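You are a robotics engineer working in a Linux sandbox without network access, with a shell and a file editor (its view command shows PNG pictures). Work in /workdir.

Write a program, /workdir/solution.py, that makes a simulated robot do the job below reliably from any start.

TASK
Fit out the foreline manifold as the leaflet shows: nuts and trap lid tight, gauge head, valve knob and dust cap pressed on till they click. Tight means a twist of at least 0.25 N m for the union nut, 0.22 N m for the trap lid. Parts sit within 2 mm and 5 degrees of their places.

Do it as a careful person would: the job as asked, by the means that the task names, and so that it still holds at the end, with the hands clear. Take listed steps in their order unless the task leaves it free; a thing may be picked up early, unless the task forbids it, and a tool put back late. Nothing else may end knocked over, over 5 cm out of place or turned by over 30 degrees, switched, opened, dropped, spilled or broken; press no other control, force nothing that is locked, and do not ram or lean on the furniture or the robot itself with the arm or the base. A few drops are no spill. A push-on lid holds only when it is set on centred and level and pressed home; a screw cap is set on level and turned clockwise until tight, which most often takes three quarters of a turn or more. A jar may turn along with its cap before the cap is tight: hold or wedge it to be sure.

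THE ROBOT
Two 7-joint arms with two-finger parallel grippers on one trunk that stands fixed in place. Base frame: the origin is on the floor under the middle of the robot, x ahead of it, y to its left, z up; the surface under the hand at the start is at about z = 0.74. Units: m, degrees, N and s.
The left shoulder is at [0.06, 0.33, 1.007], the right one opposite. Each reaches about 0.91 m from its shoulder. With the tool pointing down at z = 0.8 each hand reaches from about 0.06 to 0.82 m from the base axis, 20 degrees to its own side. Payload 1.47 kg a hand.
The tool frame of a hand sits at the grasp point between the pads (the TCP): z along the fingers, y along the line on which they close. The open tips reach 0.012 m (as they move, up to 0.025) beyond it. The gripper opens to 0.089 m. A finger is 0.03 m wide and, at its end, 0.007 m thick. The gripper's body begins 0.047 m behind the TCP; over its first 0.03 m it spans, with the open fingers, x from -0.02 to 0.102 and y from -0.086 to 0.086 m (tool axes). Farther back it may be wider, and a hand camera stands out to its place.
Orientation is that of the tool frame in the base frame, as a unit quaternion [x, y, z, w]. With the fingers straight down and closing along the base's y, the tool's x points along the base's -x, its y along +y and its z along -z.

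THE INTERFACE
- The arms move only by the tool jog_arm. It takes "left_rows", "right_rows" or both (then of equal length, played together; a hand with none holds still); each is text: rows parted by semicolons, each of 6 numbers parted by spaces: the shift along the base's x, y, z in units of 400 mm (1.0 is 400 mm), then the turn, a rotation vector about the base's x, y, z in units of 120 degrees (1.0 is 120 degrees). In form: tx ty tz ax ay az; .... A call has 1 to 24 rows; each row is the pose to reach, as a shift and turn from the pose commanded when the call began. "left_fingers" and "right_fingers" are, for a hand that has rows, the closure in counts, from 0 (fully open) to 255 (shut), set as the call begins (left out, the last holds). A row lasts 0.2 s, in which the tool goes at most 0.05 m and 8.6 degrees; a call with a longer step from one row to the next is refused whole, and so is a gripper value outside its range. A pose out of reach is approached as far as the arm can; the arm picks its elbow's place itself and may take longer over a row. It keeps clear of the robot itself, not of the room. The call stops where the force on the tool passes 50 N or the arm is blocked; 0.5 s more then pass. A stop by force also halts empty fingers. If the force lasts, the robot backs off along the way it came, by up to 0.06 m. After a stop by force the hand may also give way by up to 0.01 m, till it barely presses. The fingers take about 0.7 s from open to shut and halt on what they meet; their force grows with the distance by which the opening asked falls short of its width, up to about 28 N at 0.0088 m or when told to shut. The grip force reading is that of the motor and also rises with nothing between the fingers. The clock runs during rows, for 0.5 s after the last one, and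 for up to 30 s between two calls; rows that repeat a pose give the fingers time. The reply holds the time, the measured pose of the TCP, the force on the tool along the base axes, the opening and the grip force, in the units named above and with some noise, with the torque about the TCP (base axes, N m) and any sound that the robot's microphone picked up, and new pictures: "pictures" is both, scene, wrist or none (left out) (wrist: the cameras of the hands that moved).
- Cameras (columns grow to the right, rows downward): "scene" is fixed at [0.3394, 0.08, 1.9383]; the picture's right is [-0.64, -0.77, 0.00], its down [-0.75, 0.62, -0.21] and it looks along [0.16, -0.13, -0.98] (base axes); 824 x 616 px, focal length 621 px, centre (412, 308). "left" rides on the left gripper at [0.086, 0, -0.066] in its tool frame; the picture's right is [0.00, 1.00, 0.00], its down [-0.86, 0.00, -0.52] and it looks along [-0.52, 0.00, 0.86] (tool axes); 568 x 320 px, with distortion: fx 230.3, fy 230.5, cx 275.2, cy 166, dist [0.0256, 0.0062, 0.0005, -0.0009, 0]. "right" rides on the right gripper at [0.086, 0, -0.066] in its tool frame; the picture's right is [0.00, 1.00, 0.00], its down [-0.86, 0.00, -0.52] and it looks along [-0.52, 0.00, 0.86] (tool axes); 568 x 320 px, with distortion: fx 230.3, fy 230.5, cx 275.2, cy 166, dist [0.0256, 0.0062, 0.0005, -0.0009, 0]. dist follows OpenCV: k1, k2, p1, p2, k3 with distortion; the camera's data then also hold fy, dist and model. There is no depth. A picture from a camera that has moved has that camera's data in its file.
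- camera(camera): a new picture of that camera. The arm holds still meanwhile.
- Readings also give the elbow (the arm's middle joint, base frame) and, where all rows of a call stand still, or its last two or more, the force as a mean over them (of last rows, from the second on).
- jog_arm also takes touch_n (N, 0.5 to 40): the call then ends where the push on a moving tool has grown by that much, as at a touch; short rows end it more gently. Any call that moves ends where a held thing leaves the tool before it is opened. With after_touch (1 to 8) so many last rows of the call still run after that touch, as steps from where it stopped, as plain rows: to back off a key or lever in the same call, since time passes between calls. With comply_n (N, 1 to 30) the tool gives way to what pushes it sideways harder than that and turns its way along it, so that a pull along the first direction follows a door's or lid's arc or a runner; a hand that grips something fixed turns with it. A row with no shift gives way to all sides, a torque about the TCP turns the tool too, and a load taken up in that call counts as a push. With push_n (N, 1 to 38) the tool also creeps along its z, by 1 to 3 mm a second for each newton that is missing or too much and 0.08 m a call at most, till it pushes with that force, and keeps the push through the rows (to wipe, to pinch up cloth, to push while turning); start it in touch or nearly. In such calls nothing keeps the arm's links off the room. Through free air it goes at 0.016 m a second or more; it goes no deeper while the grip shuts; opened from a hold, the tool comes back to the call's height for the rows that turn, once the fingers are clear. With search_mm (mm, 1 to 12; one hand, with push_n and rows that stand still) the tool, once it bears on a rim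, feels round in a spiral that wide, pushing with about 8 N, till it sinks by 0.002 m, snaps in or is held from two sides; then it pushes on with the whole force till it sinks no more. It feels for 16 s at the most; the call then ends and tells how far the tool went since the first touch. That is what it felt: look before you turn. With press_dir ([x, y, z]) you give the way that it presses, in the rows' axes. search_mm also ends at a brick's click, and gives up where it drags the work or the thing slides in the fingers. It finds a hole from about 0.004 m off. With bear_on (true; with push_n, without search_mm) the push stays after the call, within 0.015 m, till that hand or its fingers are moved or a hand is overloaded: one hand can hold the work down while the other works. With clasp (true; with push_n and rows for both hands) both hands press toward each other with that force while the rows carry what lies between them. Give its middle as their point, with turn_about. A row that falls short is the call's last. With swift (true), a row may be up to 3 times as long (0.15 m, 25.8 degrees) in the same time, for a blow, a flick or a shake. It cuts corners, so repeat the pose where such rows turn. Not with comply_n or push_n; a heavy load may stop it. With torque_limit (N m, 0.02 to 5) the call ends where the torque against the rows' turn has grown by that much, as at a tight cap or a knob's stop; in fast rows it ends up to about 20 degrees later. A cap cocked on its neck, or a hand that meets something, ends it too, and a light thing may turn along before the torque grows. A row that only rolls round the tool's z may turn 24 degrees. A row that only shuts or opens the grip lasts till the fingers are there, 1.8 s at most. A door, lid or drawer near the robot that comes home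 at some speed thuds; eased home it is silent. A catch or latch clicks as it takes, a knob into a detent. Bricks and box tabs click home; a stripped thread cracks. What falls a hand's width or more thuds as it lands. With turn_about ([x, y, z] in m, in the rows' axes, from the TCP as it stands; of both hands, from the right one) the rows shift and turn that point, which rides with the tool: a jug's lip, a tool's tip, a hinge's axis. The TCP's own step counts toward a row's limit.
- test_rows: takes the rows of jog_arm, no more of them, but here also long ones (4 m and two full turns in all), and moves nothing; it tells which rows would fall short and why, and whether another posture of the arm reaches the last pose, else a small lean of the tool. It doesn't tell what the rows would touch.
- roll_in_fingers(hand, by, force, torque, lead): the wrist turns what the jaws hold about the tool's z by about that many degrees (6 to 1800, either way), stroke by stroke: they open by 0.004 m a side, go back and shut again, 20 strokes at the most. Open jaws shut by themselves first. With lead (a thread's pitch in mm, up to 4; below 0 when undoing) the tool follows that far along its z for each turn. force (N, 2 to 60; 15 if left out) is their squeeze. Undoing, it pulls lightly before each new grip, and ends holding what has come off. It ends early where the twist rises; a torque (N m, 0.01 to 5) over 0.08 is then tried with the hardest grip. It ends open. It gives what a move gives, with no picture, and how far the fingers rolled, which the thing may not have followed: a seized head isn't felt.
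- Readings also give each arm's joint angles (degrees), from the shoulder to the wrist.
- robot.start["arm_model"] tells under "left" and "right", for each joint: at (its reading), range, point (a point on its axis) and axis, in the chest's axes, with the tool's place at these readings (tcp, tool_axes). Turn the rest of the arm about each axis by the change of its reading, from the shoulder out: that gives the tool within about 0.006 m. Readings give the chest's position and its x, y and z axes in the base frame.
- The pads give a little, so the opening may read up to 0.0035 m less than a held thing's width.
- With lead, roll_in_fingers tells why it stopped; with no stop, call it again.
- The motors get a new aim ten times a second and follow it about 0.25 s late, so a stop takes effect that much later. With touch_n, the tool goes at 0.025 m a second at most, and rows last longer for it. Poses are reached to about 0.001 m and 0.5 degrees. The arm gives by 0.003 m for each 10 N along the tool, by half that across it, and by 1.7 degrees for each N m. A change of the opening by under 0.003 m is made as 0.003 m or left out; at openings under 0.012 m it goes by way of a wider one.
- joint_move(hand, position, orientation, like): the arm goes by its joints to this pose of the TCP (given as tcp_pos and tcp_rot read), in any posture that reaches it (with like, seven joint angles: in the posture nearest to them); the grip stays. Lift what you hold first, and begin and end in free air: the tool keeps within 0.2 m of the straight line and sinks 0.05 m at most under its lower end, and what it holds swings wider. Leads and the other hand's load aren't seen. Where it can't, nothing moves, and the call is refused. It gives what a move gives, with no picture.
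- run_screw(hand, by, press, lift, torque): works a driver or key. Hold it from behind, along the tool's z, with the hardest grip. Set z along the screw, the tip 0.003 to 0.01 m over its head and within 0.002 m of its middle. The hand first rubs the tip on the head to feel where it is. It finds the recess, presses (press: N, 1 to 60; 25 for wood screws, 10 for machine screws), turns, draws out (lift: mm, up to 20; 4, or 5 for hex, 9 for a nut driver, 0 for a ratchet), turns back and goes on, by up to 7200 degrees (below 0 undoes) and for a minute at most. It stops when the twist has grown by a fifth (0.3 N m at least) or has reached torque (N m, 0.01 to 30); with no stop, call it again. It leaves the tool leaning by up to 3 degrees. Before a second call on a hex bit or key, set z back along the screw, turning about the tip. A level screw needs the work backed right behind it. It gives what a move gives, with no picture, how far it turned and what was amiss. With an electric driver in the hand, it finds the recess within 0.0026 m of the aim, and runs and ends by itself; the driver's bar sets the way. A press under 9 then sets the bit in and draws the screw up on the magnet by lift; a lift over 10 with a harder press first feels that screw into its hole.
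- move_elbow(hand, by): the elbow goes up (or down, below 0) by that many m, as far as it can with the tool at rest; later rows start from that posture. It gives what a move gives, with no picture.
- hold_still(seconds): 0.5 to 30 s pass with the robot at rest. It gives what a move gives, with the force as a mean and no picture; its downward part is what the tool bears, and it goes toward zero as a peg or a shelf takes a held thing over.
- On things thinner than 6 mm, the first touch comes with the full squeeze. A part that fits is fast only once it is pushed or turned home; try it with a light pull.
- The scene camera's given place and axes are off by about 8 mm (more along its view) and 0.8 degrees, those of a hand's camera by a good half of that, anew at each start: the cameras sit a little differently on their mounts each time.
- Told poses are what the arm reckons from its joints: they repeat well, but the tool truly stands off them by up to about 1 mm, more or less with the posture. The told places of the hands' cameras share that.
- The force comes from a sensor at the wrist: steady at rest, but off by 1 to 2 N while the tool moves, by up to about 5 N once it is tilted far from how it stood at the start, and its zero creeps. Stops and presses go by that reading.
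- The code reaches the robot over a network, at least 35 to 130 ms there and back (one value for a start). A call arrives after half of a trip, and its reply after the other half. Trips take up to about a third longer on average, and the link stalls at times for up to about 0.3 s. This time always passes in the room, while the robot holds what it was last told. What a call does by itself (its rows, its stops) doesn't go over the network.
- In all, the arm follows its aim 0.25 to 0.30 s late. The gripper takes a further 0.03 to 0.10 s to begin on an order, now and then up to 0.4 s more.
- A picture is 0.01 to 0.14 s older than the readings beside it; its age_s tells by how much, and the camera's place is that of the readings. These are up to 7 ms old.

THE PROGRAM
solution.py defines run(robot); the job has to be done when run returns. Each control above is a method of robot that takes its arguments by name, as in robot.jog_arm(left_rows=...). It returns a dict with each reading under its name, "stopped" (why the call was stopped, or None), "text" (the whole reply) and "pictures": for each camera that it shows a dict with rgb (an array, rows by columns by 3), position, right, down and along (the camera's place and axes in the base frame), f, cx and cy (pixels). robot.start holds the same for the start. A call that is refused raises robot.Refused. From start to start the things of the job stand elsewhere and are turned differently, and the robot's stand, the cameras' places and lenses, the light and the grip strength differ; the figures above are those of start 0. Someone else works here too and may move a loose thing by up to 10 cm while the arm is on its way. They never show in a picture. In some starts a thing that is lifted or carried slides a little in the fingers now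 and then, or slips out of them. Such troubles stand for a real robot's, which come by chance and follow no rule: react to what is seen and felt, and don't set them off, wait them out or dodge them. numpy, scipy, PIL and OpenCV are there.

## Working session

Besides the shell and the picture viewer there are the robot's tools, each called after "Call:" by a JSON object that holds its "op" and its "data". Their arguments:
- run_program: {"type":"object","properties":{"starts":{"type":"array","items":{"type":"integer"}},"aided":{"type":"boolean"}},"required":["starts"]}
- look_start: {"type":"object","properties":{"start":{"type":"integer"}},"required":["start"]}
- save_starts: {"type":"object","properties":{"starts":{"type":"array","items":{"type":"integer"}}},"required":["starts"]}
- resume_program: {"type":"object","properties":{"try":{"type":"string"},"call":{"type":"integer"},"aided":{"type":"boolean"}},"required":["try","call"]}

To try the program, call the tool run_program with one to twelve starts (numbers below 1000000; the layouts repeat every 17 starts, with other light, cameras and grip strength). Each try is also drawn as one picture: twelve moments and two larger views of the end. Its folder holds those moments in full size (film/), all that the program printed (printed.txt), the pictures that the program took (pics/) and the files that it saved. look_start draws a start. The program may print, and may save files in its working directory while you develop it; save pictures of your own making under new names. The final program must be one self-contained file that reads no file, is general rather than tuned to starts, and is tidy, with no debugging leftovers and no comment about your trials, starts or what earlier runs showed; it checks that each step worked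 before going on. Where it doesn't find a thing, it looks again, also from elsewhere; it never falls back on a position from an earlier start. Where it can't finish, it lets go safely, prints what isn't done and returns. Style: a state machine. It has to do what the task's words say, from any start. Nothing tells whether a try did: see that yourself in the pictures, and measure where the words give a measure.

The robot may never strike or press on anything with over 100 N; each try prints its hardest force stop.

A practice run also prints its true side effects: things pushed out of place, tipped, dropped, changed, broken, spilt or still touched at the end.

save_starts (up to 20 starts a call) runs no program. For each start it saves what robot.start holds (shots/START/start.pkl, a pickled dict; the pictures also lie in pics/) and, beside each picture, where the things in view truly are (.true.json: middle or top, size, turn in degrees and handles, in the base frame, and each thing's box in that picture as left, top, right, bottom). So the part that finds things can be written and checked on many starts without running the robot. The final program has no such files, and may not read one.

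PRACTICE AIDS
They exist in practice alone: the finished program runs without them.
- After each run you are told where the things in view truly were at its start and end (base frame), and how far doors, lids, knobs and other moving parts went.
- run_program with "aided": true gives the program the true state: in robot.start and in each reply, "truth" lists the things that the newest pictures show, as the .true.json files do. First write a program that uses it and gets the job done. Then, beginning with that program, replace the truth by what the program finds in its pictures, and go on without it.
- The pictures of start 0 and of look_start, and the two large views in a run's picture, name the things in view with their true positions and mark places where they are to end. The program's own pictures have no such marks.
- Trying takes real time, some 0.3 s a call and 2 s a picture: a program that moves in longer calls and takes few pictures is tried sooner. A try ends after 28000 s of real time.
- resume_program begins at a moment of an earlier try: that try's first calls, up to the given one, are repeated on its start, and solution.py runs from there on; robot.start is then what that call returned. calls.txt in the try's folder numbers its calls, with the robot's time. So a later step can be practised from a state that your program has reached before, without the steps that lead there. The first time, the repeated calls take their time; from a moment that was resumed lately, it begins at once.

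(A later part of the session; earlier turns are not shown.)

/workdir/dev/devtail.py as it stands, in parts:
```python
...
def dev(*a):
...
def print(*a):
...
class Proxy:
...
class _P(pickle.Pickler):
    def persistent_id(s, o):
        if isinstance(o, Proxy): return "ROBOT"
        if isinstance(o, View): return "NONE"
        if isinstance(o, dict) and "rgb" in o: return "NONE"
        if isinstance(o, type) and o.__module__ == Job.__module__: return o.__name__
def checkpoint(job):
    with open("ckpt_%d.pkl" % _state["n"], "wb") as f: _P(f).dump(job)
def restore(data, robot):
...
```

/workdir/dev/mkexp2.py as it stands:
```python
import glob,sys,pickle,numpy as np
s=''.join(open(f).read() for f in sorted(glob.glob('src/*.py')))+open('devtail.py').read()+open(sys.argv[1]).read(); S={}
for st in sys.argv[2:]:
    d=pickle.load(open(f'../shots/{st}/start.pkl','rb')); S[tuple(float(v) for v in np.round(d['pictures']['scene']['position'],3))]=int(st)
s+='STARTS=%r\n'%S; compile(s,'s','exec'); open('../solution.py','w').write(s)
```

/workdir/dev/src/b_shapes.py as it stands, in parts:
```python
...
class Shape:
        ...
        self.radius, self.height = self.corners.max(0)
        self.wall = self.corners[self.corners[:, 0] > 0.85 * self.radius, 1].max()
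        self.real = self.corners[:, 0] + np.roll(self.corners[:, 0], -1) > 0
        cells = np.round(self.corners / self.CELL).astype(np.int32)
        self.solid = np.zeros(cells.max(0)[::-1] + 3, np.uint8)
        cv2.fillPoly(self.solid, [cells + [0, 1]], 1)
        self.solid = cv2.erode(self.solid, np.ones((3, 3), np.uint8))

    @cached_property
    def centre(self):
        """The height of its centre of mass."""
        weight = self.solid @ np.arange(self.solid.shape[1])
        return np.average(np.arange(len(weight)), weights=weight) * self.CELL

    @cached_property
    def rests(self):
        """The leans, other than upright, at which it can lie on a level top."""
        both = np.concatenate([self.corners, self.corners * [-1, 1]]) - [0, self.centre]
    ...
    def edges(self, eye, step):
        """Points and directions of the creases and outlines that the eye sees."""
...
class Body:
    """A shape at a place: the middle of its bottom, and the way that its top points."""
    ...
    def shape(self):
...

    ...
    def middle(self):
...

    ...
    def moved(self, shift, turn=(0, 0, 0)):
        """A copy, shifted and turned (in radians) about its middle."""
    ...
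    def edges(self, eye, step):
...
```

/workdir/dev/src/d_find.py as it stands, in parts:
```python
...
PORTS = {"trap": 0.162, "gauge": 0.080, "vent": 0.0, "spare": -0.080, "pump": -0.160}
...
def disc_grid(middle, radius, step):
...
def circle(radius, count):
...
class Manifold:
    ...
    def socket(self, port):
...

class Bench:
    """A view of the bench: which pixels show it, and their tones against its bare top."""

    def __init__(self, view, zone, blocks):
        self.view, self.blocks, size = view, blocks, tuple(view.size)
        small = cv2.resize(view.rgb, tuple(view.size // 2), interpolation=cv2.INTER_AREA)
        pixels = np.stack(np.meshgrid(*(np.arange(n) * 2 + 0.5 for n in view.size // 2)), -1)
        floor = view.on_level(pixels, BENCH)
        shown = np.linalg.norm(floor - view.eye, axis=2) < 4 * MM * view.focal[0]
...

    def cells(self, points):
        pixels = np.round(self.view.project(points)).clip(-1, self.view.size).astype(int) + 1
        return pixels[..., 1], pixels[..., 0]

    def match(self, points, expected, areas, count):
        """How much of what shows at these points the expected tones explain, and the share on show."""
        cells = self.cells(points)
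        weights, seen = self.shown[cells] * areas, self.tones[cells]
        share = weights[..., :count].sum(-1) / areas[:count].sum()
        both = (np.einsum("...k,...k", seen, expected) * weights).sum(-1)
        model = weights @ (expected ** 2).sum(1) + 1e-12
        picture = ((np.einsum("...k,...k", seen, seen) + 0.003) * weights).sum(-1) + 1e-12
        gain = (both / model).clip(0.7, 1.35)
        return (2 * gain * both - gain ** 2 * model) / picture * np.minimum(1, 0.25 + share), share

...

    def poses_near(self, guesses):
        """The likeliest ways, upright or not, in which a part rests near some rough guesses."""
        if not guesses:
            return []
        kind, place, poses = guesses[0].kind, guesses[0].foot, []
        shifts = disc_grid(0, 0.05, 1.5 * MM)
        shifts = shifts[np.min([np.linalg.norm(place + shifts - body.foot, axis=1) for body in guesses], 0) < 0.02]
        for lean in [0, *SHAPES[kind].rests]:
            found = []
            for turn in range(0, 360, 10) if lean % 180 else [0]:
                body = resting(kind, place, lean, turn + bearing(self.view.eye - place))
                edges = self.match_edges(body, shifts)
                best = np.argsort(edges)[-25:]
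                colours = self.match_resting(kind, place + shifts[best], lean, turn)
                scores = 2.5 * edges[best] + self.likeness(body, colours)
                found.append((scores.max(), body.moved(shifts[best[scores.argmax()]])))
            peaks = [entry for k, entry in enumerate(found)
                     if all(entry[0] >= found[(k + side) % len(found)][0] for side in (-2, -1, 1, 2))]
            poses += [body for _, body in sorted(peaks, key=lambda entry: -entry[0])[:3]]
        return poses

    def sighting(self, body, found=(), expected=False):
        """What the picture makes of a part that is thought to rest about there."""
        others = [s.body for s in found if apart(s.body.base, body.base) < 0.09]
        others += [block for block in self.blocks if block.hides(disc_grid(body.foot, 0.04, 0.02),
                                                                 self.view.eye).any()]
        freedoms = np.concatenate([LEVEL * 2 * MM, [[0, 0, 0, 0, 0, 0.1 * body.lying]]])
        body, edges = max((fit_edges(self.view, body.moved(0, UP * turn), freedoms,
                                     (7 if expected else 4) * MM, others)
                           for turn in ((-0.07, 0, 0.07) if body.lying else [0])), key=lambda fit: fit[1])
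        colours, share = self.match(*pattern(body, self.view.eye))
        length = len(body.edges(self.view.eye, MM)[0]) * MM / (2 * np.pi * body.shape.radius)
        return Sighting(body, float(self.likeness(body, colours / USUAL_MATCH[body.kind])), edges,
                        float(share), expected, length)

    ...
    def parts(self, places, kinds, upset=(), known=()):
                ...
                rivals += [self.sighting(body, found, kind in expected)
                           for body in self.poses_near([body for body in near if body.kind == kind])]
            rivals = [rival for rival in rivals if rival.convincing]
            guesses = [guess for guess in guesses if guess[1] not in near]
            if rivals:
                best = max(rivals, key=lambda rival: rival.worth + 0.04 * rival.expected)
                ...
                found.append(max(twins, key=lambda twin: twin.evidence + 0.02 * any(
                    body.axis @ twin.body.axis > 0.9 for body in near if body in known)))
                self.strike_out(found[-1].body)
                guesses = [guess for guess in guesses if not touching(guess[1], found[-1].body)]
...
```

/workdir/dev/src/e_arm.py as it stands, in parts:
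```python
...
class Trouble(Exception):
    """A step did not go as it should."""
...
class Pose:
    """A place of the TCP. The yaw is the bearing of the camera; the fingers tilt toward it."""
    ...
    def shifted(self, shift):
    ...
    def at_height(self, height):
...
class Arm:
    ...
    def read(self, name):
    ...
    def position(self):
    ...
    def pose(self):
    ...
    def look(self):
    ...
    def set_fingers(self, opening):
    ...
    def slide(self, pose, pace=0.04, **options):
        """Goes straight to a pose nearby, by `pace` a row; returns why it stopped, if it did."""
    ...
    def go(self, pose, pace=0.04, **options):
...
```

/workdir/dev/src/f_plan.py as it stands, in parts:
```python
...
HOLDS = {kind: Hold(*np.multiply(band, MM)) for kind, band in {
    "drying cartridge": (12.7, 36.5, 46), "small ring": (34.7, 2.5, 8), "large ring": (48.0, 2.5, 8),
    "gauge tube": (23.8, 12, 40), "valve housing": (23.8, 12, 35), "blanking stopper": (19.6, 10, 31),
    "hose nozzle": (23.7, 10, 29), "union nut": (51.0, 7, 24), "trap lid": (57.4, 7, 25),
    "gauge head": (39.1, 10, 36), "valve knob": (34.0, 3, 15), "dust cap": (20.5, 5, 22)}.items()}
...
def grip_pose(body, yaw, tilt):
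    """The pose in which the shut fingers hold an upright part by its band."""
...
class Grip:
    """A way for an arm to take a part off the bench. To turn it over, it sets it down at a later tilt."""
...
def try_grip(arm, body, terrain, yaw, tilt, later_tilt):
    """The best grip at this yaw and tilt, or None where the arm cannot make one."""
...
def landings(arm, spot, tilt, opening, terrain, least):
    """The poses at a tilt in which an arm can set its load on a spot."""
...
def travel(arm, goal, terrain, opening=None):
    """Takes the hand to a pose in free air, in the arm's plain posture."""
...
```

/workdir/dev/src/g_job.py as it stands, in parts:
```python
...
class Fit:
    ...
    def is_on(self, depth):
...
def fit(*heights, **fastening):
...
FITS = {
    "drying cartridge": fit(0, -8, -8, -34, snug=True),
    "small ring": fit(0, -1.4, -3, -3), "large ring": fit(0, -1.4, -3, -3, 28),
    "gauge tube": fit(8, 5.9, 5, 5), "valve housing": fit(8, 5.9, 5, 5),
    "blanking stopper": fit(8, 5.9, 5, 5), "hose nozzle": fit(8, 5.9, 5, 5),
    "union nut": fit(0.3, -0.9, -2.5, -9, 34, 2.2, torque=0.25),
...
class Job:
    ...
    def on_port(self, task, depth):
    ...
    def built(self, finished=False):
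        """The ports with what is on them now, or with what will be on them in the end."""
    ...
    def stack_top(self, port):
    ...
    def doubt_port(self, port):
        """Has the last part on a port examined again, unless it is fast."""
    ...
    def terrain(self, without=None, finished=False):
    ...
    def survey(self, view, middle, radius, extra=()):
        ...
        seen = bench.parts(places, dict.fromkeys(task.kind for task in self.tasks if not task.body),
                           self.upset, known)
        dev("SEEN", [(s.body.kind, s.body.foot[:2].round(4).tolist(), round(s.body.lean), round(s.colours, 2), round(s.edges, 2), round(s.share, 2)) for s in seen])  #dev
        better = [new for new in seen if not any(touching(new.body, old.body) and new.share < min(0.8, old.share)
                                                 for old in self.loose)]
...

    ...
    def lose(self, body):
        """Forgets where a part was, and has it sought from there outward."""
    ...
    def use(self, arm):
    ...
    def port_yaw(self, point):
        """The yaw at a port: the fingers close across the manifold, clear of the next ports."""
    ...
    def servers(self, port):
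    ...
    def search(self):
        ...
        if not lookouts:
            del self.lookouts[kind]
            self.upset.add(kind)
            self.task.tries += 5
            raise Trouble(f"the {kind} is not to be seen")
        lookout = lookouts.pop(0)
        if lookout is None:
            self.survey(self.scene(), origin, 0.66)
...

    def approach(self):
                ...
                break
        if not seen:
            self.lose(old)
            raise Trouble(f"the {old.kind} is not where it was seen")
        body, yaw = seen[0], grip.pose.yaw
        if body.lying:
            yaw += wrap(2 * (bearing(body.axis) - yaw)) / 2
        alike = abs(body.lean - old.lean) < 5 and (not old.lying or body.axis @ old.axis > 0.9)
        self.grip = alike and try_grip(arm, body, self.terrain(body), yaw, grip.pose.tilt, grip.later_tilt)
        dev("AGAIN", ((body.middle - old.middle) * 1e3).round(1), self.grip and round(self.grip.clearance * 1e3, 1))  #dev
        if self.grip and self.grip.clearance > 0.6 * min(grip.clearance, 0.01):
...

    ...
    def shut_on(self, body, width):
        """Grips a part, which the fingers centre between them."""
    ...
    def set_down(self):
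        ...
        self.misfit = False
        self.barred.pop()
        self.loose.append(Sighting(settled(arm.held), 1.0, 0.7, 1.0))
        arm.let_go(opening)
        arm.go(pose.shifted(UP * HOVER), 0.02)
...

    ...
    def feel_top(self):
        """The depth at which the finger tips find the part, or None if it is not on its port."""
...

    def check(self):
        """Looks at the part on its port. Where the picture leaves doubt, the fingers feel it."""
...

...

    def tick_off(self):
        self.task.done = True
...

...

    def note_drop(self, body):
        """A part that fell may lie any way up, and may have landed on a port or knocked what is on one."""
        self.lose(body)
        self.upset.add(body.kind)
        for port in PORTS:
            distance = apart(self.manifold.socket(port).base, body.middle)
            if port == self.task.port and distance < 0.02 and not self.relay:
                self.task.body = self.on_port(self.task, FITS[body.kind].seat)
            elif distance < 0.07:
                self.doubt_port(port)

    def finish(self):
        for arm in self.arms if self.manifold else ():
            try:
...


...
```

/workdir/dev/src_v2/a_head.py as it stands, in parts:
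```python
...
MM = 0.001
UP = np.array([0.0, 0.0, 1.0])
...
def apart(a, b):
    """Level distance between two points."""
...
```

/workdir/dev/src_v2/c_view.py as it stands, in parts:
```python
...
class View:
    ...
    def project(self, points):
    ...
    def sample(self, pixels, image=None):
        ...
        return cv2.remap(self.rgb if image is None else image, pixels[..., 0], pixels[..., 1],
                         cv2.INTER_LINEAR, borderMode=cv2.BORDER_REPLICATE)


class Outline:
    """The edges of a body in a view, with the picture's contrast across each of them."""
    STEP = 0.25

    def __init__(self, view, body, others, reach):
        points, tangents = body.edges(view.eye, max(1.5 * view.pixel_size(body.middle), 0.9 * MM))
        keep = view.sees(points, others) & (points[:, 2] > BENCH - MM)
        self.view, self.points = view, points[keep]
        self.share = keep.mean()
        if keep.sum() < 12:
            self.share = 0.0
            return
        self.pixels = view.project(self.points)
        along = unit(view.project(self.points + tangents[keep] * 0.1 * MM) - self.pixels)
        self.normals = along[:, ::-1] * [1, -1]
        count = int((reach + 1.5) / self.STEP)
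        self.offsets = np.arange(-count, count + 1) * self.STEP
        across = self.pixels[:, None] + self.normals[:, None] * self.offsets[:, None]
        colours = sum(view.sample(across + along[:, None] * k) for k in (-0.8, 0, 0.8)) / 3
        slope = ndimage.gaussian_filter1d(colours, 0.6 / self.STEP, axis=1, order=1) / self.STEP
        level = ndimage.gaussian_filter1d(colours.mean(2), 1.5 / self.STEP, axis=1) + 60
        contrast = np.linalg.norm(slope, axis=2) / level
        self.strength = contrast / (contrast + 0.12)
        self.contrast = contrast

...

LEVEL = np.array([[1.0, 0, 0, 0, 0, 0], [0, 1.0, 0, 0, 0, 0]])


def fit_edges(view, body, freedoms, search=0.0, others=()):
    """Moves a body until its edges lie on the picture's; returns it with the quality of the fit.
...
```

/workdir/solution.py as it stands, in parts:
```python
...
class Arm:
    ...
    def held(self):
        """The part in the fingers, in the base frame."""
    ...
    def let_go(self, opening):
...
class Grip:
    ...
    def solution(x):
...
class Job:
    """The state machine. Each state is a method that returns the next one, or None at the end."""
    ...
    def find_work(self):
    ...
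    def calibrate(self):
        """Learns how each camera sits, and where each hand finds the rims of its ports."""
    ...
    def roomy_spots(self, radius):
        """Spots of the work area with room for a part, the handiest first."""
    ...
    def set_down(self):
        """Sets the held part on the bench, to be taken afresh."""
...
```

```bash
cd /workdir/dev; cat > ed.py <<'EOF'
def sub(p,a,b,new):
    s=open(p).read(); i=s.index(a); j=s.index(b,i); open(p,'w').write(s[:i]+new+s[j:])
def rep(p,a,b):
    s=open(p).read(); assert s.count(a)==1,(a,s.count(a)); open(p,'w').write(s.replace(a,b))
A,B,C,D,E,F,G=('src/'+n+'.py' for n in 'a_head b_shapes c_view d_find e_arm f_plan g_job'.split())
EOF
python - <<'EOF'
from ed import *
sub(D,'    @cached_property\n    def crests','    def poses_near','')
sub(D,'    def cells(self, points):','    def match(self, points','')
s=open(D).read().replace('self.cells(','self.view.cells(').replace('self.match_edges(body, shifts)','self.view.match_edges(body, shifts, self.shown)'); open(D,'w').write(s)
rep(C,'''                         cv2.INTER_LINEAR, borderMode=cv2.BORDER_REPLICATE)
''','''                         cv2.INTER_LINEAR, borderMode=cv2.BORDER_REPLICATE)

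    def cells(self, points):
        """The rows and columns of points in a map that has a border of one pixel round the picture."""
        pixels = np.round(self.project(points)).clip(-1, self.size).astype(int) + 1
        return pixels[..., 1], pixels[..., 0]

    @cached_property
    def crests(self):
        """For each of eight directions: a map of how much the picture shows an edge that runs that way."""
        smooth = cv2.GaussianBlur(self.rgb, (0, 0), 0.9)
        down, right = np.gradient(smooth, axis=(0, 1)) / (smooth.mean(2, keepdims=True) + 60)
        maps = []
        for cos, sin in map(heading, np.arange(8) * 22.5):
            contrast = np.linalg.norm(down * cos - right * sin, axis=2)
            strength = contrast / (contrast + 0.08)
            maps.append(np.pad(strength - cv2.GaussianBlur(strength, (0, 0), 3.0), 1))
        return np.array(maps)

    def match_edges(self, body, shifts, mask=None):
        """How well a body's edges lie on the picture's at many shifts."""
        points, tangents = body.edges(self.eye, 2 * MM)
        run = self.project(points + tangents * MM) - self.project(points)
        ways = np.round(np.degrees(np.arctan2(run[:, 1], run[:, 0])) / 22.5).astype(int) % 8
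        cells = self.cells(points + shifts[:, None])
        return (self.crests[(ways, *cells)] * (1 if mask is None else mask[cells])).mean(1)
''')
rep(C,'''LEVEL = np.array([[1.0, 0, 0, 0, 0, 0], [0, 1.0, 0, 0, 0, 0]])
''','''LEVEL, RISE, TIP, SPIN = np.split(np.eye(6), [2, 3, 5])
''')
rep(D,'[[0, 0, 0, 0, 0, 0.1 * body.lying]]','SPIN * 0.1 * body.lying')
rep(G,'''                           self.upset, known)
''','''                           self.upset, known)
        seen = [s for s in seen if not any(alike(s.body, body) for body in self.refuted)]
''')
rep(D,'''class Bench:''','''def alike(one, other):
    return one.kind == other.kind and apart(one.middle, other.middle) < 0.015 and one.axis @ other.axis > 0.9


class Bench:''')
rep(D,'''any(
                    body.axis @ twin.body.axis > 0.9 for body in near if body in known)))''','''any(
                    alike(body, twin.body) for body in known)))''')
rep(G,'''            del self.lookouts[kind]
            self.upset.add(kind)
            self.task.tries += 5
''','''            del self.lookouts[kind]
            self.upset.add(kind)
            self.refuted.clear()
            self.task.tries += 3
            self.task.body = self.on_port(self.task, FITS[kind].seat)
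''')
rep(G,'''        if not seen:
            self.lose(old)
''','''        if not seen:
            self.lose(old)
            self.refuted.append(old)
''')
rep(G,'''        alike = abs(body.lean - old.lean) < 5 and (not old.lying or body.axis @ old.axis > 0.9)
        self.grip = alike and try_grip(arm, body, self.terrain(body), yaw, grip.pose.tilt, grip.later_tilt)
''','''        self.grip = (body.axis @ old.axis > 0.9 and abs(body.lean - old.lean) < 5
                     and try_grip(arm, body, self.terrain(body), yaw, grip.pose.tilt, grip.later_tilt))
''')
rep(G,'''        self.barred.pop()
''','''        self.barred.pop()
        self.refuted.clear()
''')
sub(G,'    def check(self):','    def tick_off','''    def view_port(self):
        """A view of the task's port from over it, and the things that may hide the part there."""
        arm, task = self.arm, self.task
        rim = arm.rims[task.port]
        over = Pose(np.append(rim[:2], self.stack_top(task.port) + 0.04), arm.pose.yaw)
        if apart(arm.position, rim) > 0.012:
            travel(arm, replace(over, yaw=self.port_yaw(rim)), self.terrain())
        else:
            arm.go(over, 0.02)
        arm.set_fingers(0.07)
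        return arm.look(), [body for body in self.built() if body is not task.body
                            and body.top > rim[2] + FITS[task.kind].home]

    def check(self):
        """Looks at the part on its port; where the picture leaves doubt, it is examined."""
        task, rim = self.task, self.arm.rims[self.task.port]
        view, others = self.view_port()
        expected = Body(task.kind, rim + UP * FITS[task.kind].home)
        body, quality = fit_edges(view, expected, np.concatenate([LEVEL * MM, RISE * 0.5 * MM, TIP * 0.04]),
                                  2 * MM, others)
        if task.kind == "union nut":
            kind = next(other.kind for other in self.tasks if other.port == task.port and other.step == 4)
            stem, clear = fit_edges(view, Body(kind, rim + UP * FITS[kind].home), LEVEL * MM, 2 * MM, [body])
            self.stems[task.port] = (stem.base - rim)[:2].clip(-1.3 * MM, 1.3 * MM) * (clear > 0.3)
            dev("STEM", kind, ((stem.base - rim) * 1e3).round(2), round(clear, 2))  #dev
        dev("CHECK", task.kind, ((body.middle - expected.middle) * 1e3).round(2), "lean %.1f q %.2f" % (body.lean, quality))  #dev
        if quality < 0.3 or body.lean > 3 or np.linalg.norm(body.middle - expected.middle) > 1.8 * MM:
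            return self.examine
        return self.tick_off

    def examine(self):
        """Looks whether a doubtful part lies beside its seat; if not, it is gauged by touch."""
        task, way = self.task, FITS[self.task.kind]
        self.use(min(self.servers(task.port), key=lambda arm: arm is not self.arm))
        if task.fast:
            return self.gauge
        (view, others), rim = self.view_port(), self.arm.rims[task.port]
        shifts, freedoms = disc_grid(0, 0.022, MM), np.concatenate([LEVEL * 2 * MM, RISE * MM, TIP * 0.1])
        _, seated = fit_edges(view, Body(task.kind, rim + UP * way.seat), LEVEL * MM, 2 * MM, others)
        guesses = [Body(task.kind, rim + UP * way.entry).moved(0, turn) for turn in [0 * UP, *circle(0.2, 6)]]
        body, quality = max((fit_edges(view, guess.moved(shifts[view.match_edges(guess, shifts).argmax()]),
                                       freedoms, 0, others) for guess in guesses), key=lambda fit: fit[1])
        dev("ASTRAY", task.kind, ((body.base - rim) * 1e3).round(1), "lean %.1f q %.2f seated %.2f" % (body.lean, quality, seated))  #dev
        if quality < max(0.36, seated + 0.06) or (apart(body.middle, rim) < 4.5 * MM and body.lean < 7):
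            return self.gauge
        task.tries += 2
        task.body = Body(task.kind, np.append(body.middle[:2], rim[2] + way.entry))
        return self.take_off

    def gauge(self):
        """Feels how high a doubtful part stands on its port, and goes on by that."""
        task, way = self.task, FITS[self.task.kind]
        self.arm.clicked, depth = False, self.feel_top()
        self.arm.go(self.arm.pose.shifted(UP * 0.012), 0.01)
        if depth is None:
            self.lose(task.body)
            self.upset.add(task.kind)
            task.body, task.fast = None, False
            for port in PORTS:
                self.doubt_port(port)
            raise Trouble(f"the {task.kind} is not on its port")
        if depth < way.home + 1.4 * MM and task.fast == bool(way.torque or way.pressed):
            return self.tick_off
        task.tries += 2
        task.body = Body(task.kind, self.arm.rims[task.port] + UP * (depth - 0.7 * MM))
        if way.torque and way.is_on(depth):
            return self.screw
        return self.press if way.pressed and depth < way.entry + 0.5 * MM else self.take_off

    def take_off(self):
        """Takes a part that does not sit right off its port again."""
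        arm, task, body = self.arm, self.task, self.task.body
        self.grip = Grip(arm, body, grip_pose(body, arm.pose.yaw, 0), HOLDS[task.kind].width,
                         opening=2 * body.shape.radius + 0.014)
        arm.go(self.grip.pose.at_height(arm.position[2]), opening=self.grip.opening)
        arm.set_fingers(self.grip.opening)
        if arm.slide(self.grip.pose, 3 * MM, touch_n=4) and arm.position[2] > self.grip.pose.position[2] + 2 * MM:
            raise Trouble(f"a finger met something beside the {task}")
        self.shut_on(body, self.grip.width)
        task.body, task.fast = None, False
        self.upset.add(task.kind)
        return self.set_down

''')
sub(G,'    def note_drop','    def finish','''    def note_drop(self, body):
        """A part that fell may lie any way up, and may have landed on a port or knocked what is on one."""
        self.lose(body)
        self.upset.add(body.kind)
        self.refuted.clear()
        for port in PORTS:
            distance = apart(self.manifold.socket(port).base, body.middle)
            if port == self.task.port and distance < 0.04 and not self.relay:
                self.task.body = self.on_port(self.task, FITS[body.kind].seat)
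            elif distance < 0.07:
                self.doubt_port(port)

''')
EOF
cat sab1.py; grep -n "def shut_on" -A14 src/g_job.py | head -5
```

```text
_rng = np.random.default_rng(5)
def SABOTAGE(job):
    if not job.relay and job.task.misfits == 0:
        e = np.append(heading(_rng.uniform(0, 360)) * _rng.uniform(1.3, 2.4) * MM, 0)
        job.arm.load.base = job.arm.load.base + e; dev("SABOTAGE", (e * 1e3).round(1), (job.arm.axes @ e * 1e3).round(1))
444:    def shut_on(self, body, width):
445-        """Grips a part, which the fingers centre between them."""
446-        arm = self.arm
447-        opening = arm.opening
448-        arm.set_fingers(0.0)
```

```bash
cd /workdir/dev; cat > e11.py <<'EOF'
KINDS=[k for k in HOLDS if 'ring' not in k]
TRIES=16
class Test(Job):
    current=None; phase=0; flip=False
    @property
    def open_tasks(s): return [s.current] if s.current and not s.current.done else []
    def finish(s): pass
    def sightings(s,kind):
        f=Job.sightings(s,kind)
        if kind=='union nut' and s.others and len(f)==4: return [max(f,key=lambda b:min(apart(b.middle,o) for o in s.others))]*4
        return f
    def survey(s,*a,**k):
        def flipall():
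            for x in s.loose:
                b=x.body
                if b.kind==s.current.kind and all(apart(b.middle,o)>0.01 for o in s.others or []): x.body=Body(b.kind,b.base+b.axis*b.shape.height,-b.axis)
        if s.flip: flipall()
        seen=Job.survey(s,*a,**k)
        if s.flip: flipall()
        return seen
    def carry(s):
        arm=s.arm; kind=s.task.kind
        if s.phase==0:
            s.phase=1; s.others=[x.body.middle for x in s.loose if x.body.kind==kind]
            if s.mode=='flip':
                s.set_down(); b=s.loose[-1].body; s.loose[-1].body=Body(kind,b.base+b.axis*b.shape.height,-b.axis); s.flip=True; s.upset.add(kind); dev('SABOTAGE flip'); return s.choose
            T=s.terrain()
            for spot in s.roomy_spots(0.04)+s.roomy_spots(0.03):
                P=list(landings(arm,spot,60,s.grip.opening,T,3*MM))
                if P: break
            else: s.phase=2; s.note='nospot'; return s.carry
            travel(arm,P[s.rng.integers(len(P))].shifted(UP*s.rng.uniform(0.03,0.07)),T); held=arm.held; arm.let_go(0.08); arm.load=None
            s.note_drop(held); s.task.body=None; dev('SABOTAGE drop',held.middle); s.task.tries=0; return s.choose
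        s.set_down()
        if s.flip:
            s.flip=False; s.note_drop(s.loose[-1].body); s.task.body=None; dev('SABOTAGE now inverted'); s.note+='%d+'%s.task.tries; s.task.tries=0; return s.choose
        s.upset.discard(kind); s.current.done=True; return s.choose
def run(robot):
    robot=Proxy(robot); job=Test(robot); job.others=None; out=[]
    seed=int(abs(robot.start["pictures"]["scene"]["position"][2]*1e6)); job.rng=np.random.default_rng(seed)
    job.current=job.tasks[0]; job.find_work(); job.calibrate()
    for kind in job.rng.choice(KINDS,NK,replace=False):
        job.current=job.task=[t for t in job.tasks if t.kind==kind][0]; job.phase=0; job.flip=False; job.others=None; job.note=''; n0=_state['n']
        job.mode='flip' if kind in('union nut','valve knob','gauge head','dust cap') and job.rng.random()<0.6 else 'drop'
        dev('EPISODE',kind,job.mode)
        try: job.run(job.choose)
        except Exception: dev(traceback.format_exc()); out.append('EXC'); break
        out.append('%s %s %s %s%d/%d'%(kind.split()[1],job.mode,'ok' if job.current.done else 'FAIL',job.note,job.current.tries,_state['n']-n0)); job.current.done=False; job.current.body=None
        if job.arm.load: job.arm.let_go(0.08)
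    builtins.print('; '.join(out))
NK=5
EOF
cat > mk.py <<'EOF'
import glob,sys
s=''.join(open(f).read() for f in sorted(glob.glob('src/*.py')))+open('devtail.py').read().replace('def checkpoint(job):','def checkpoint(job):\n    job = Job.__new__(Job) if False else job').replace('o.__module__ == Job.__module__: return o.__name__','o.__module__ == Job.__module__: return o.__name__.replace("Test", "Job")')+open(sys.argv[1]).read()
compile(s,'s','exec'); open('../solution.py','w').write(s)
EOF
python mk.py e11.py; python -m pyflakes ../solution.py 2>&1 | head
```

```text
python3.13: No module named pyflakes
```

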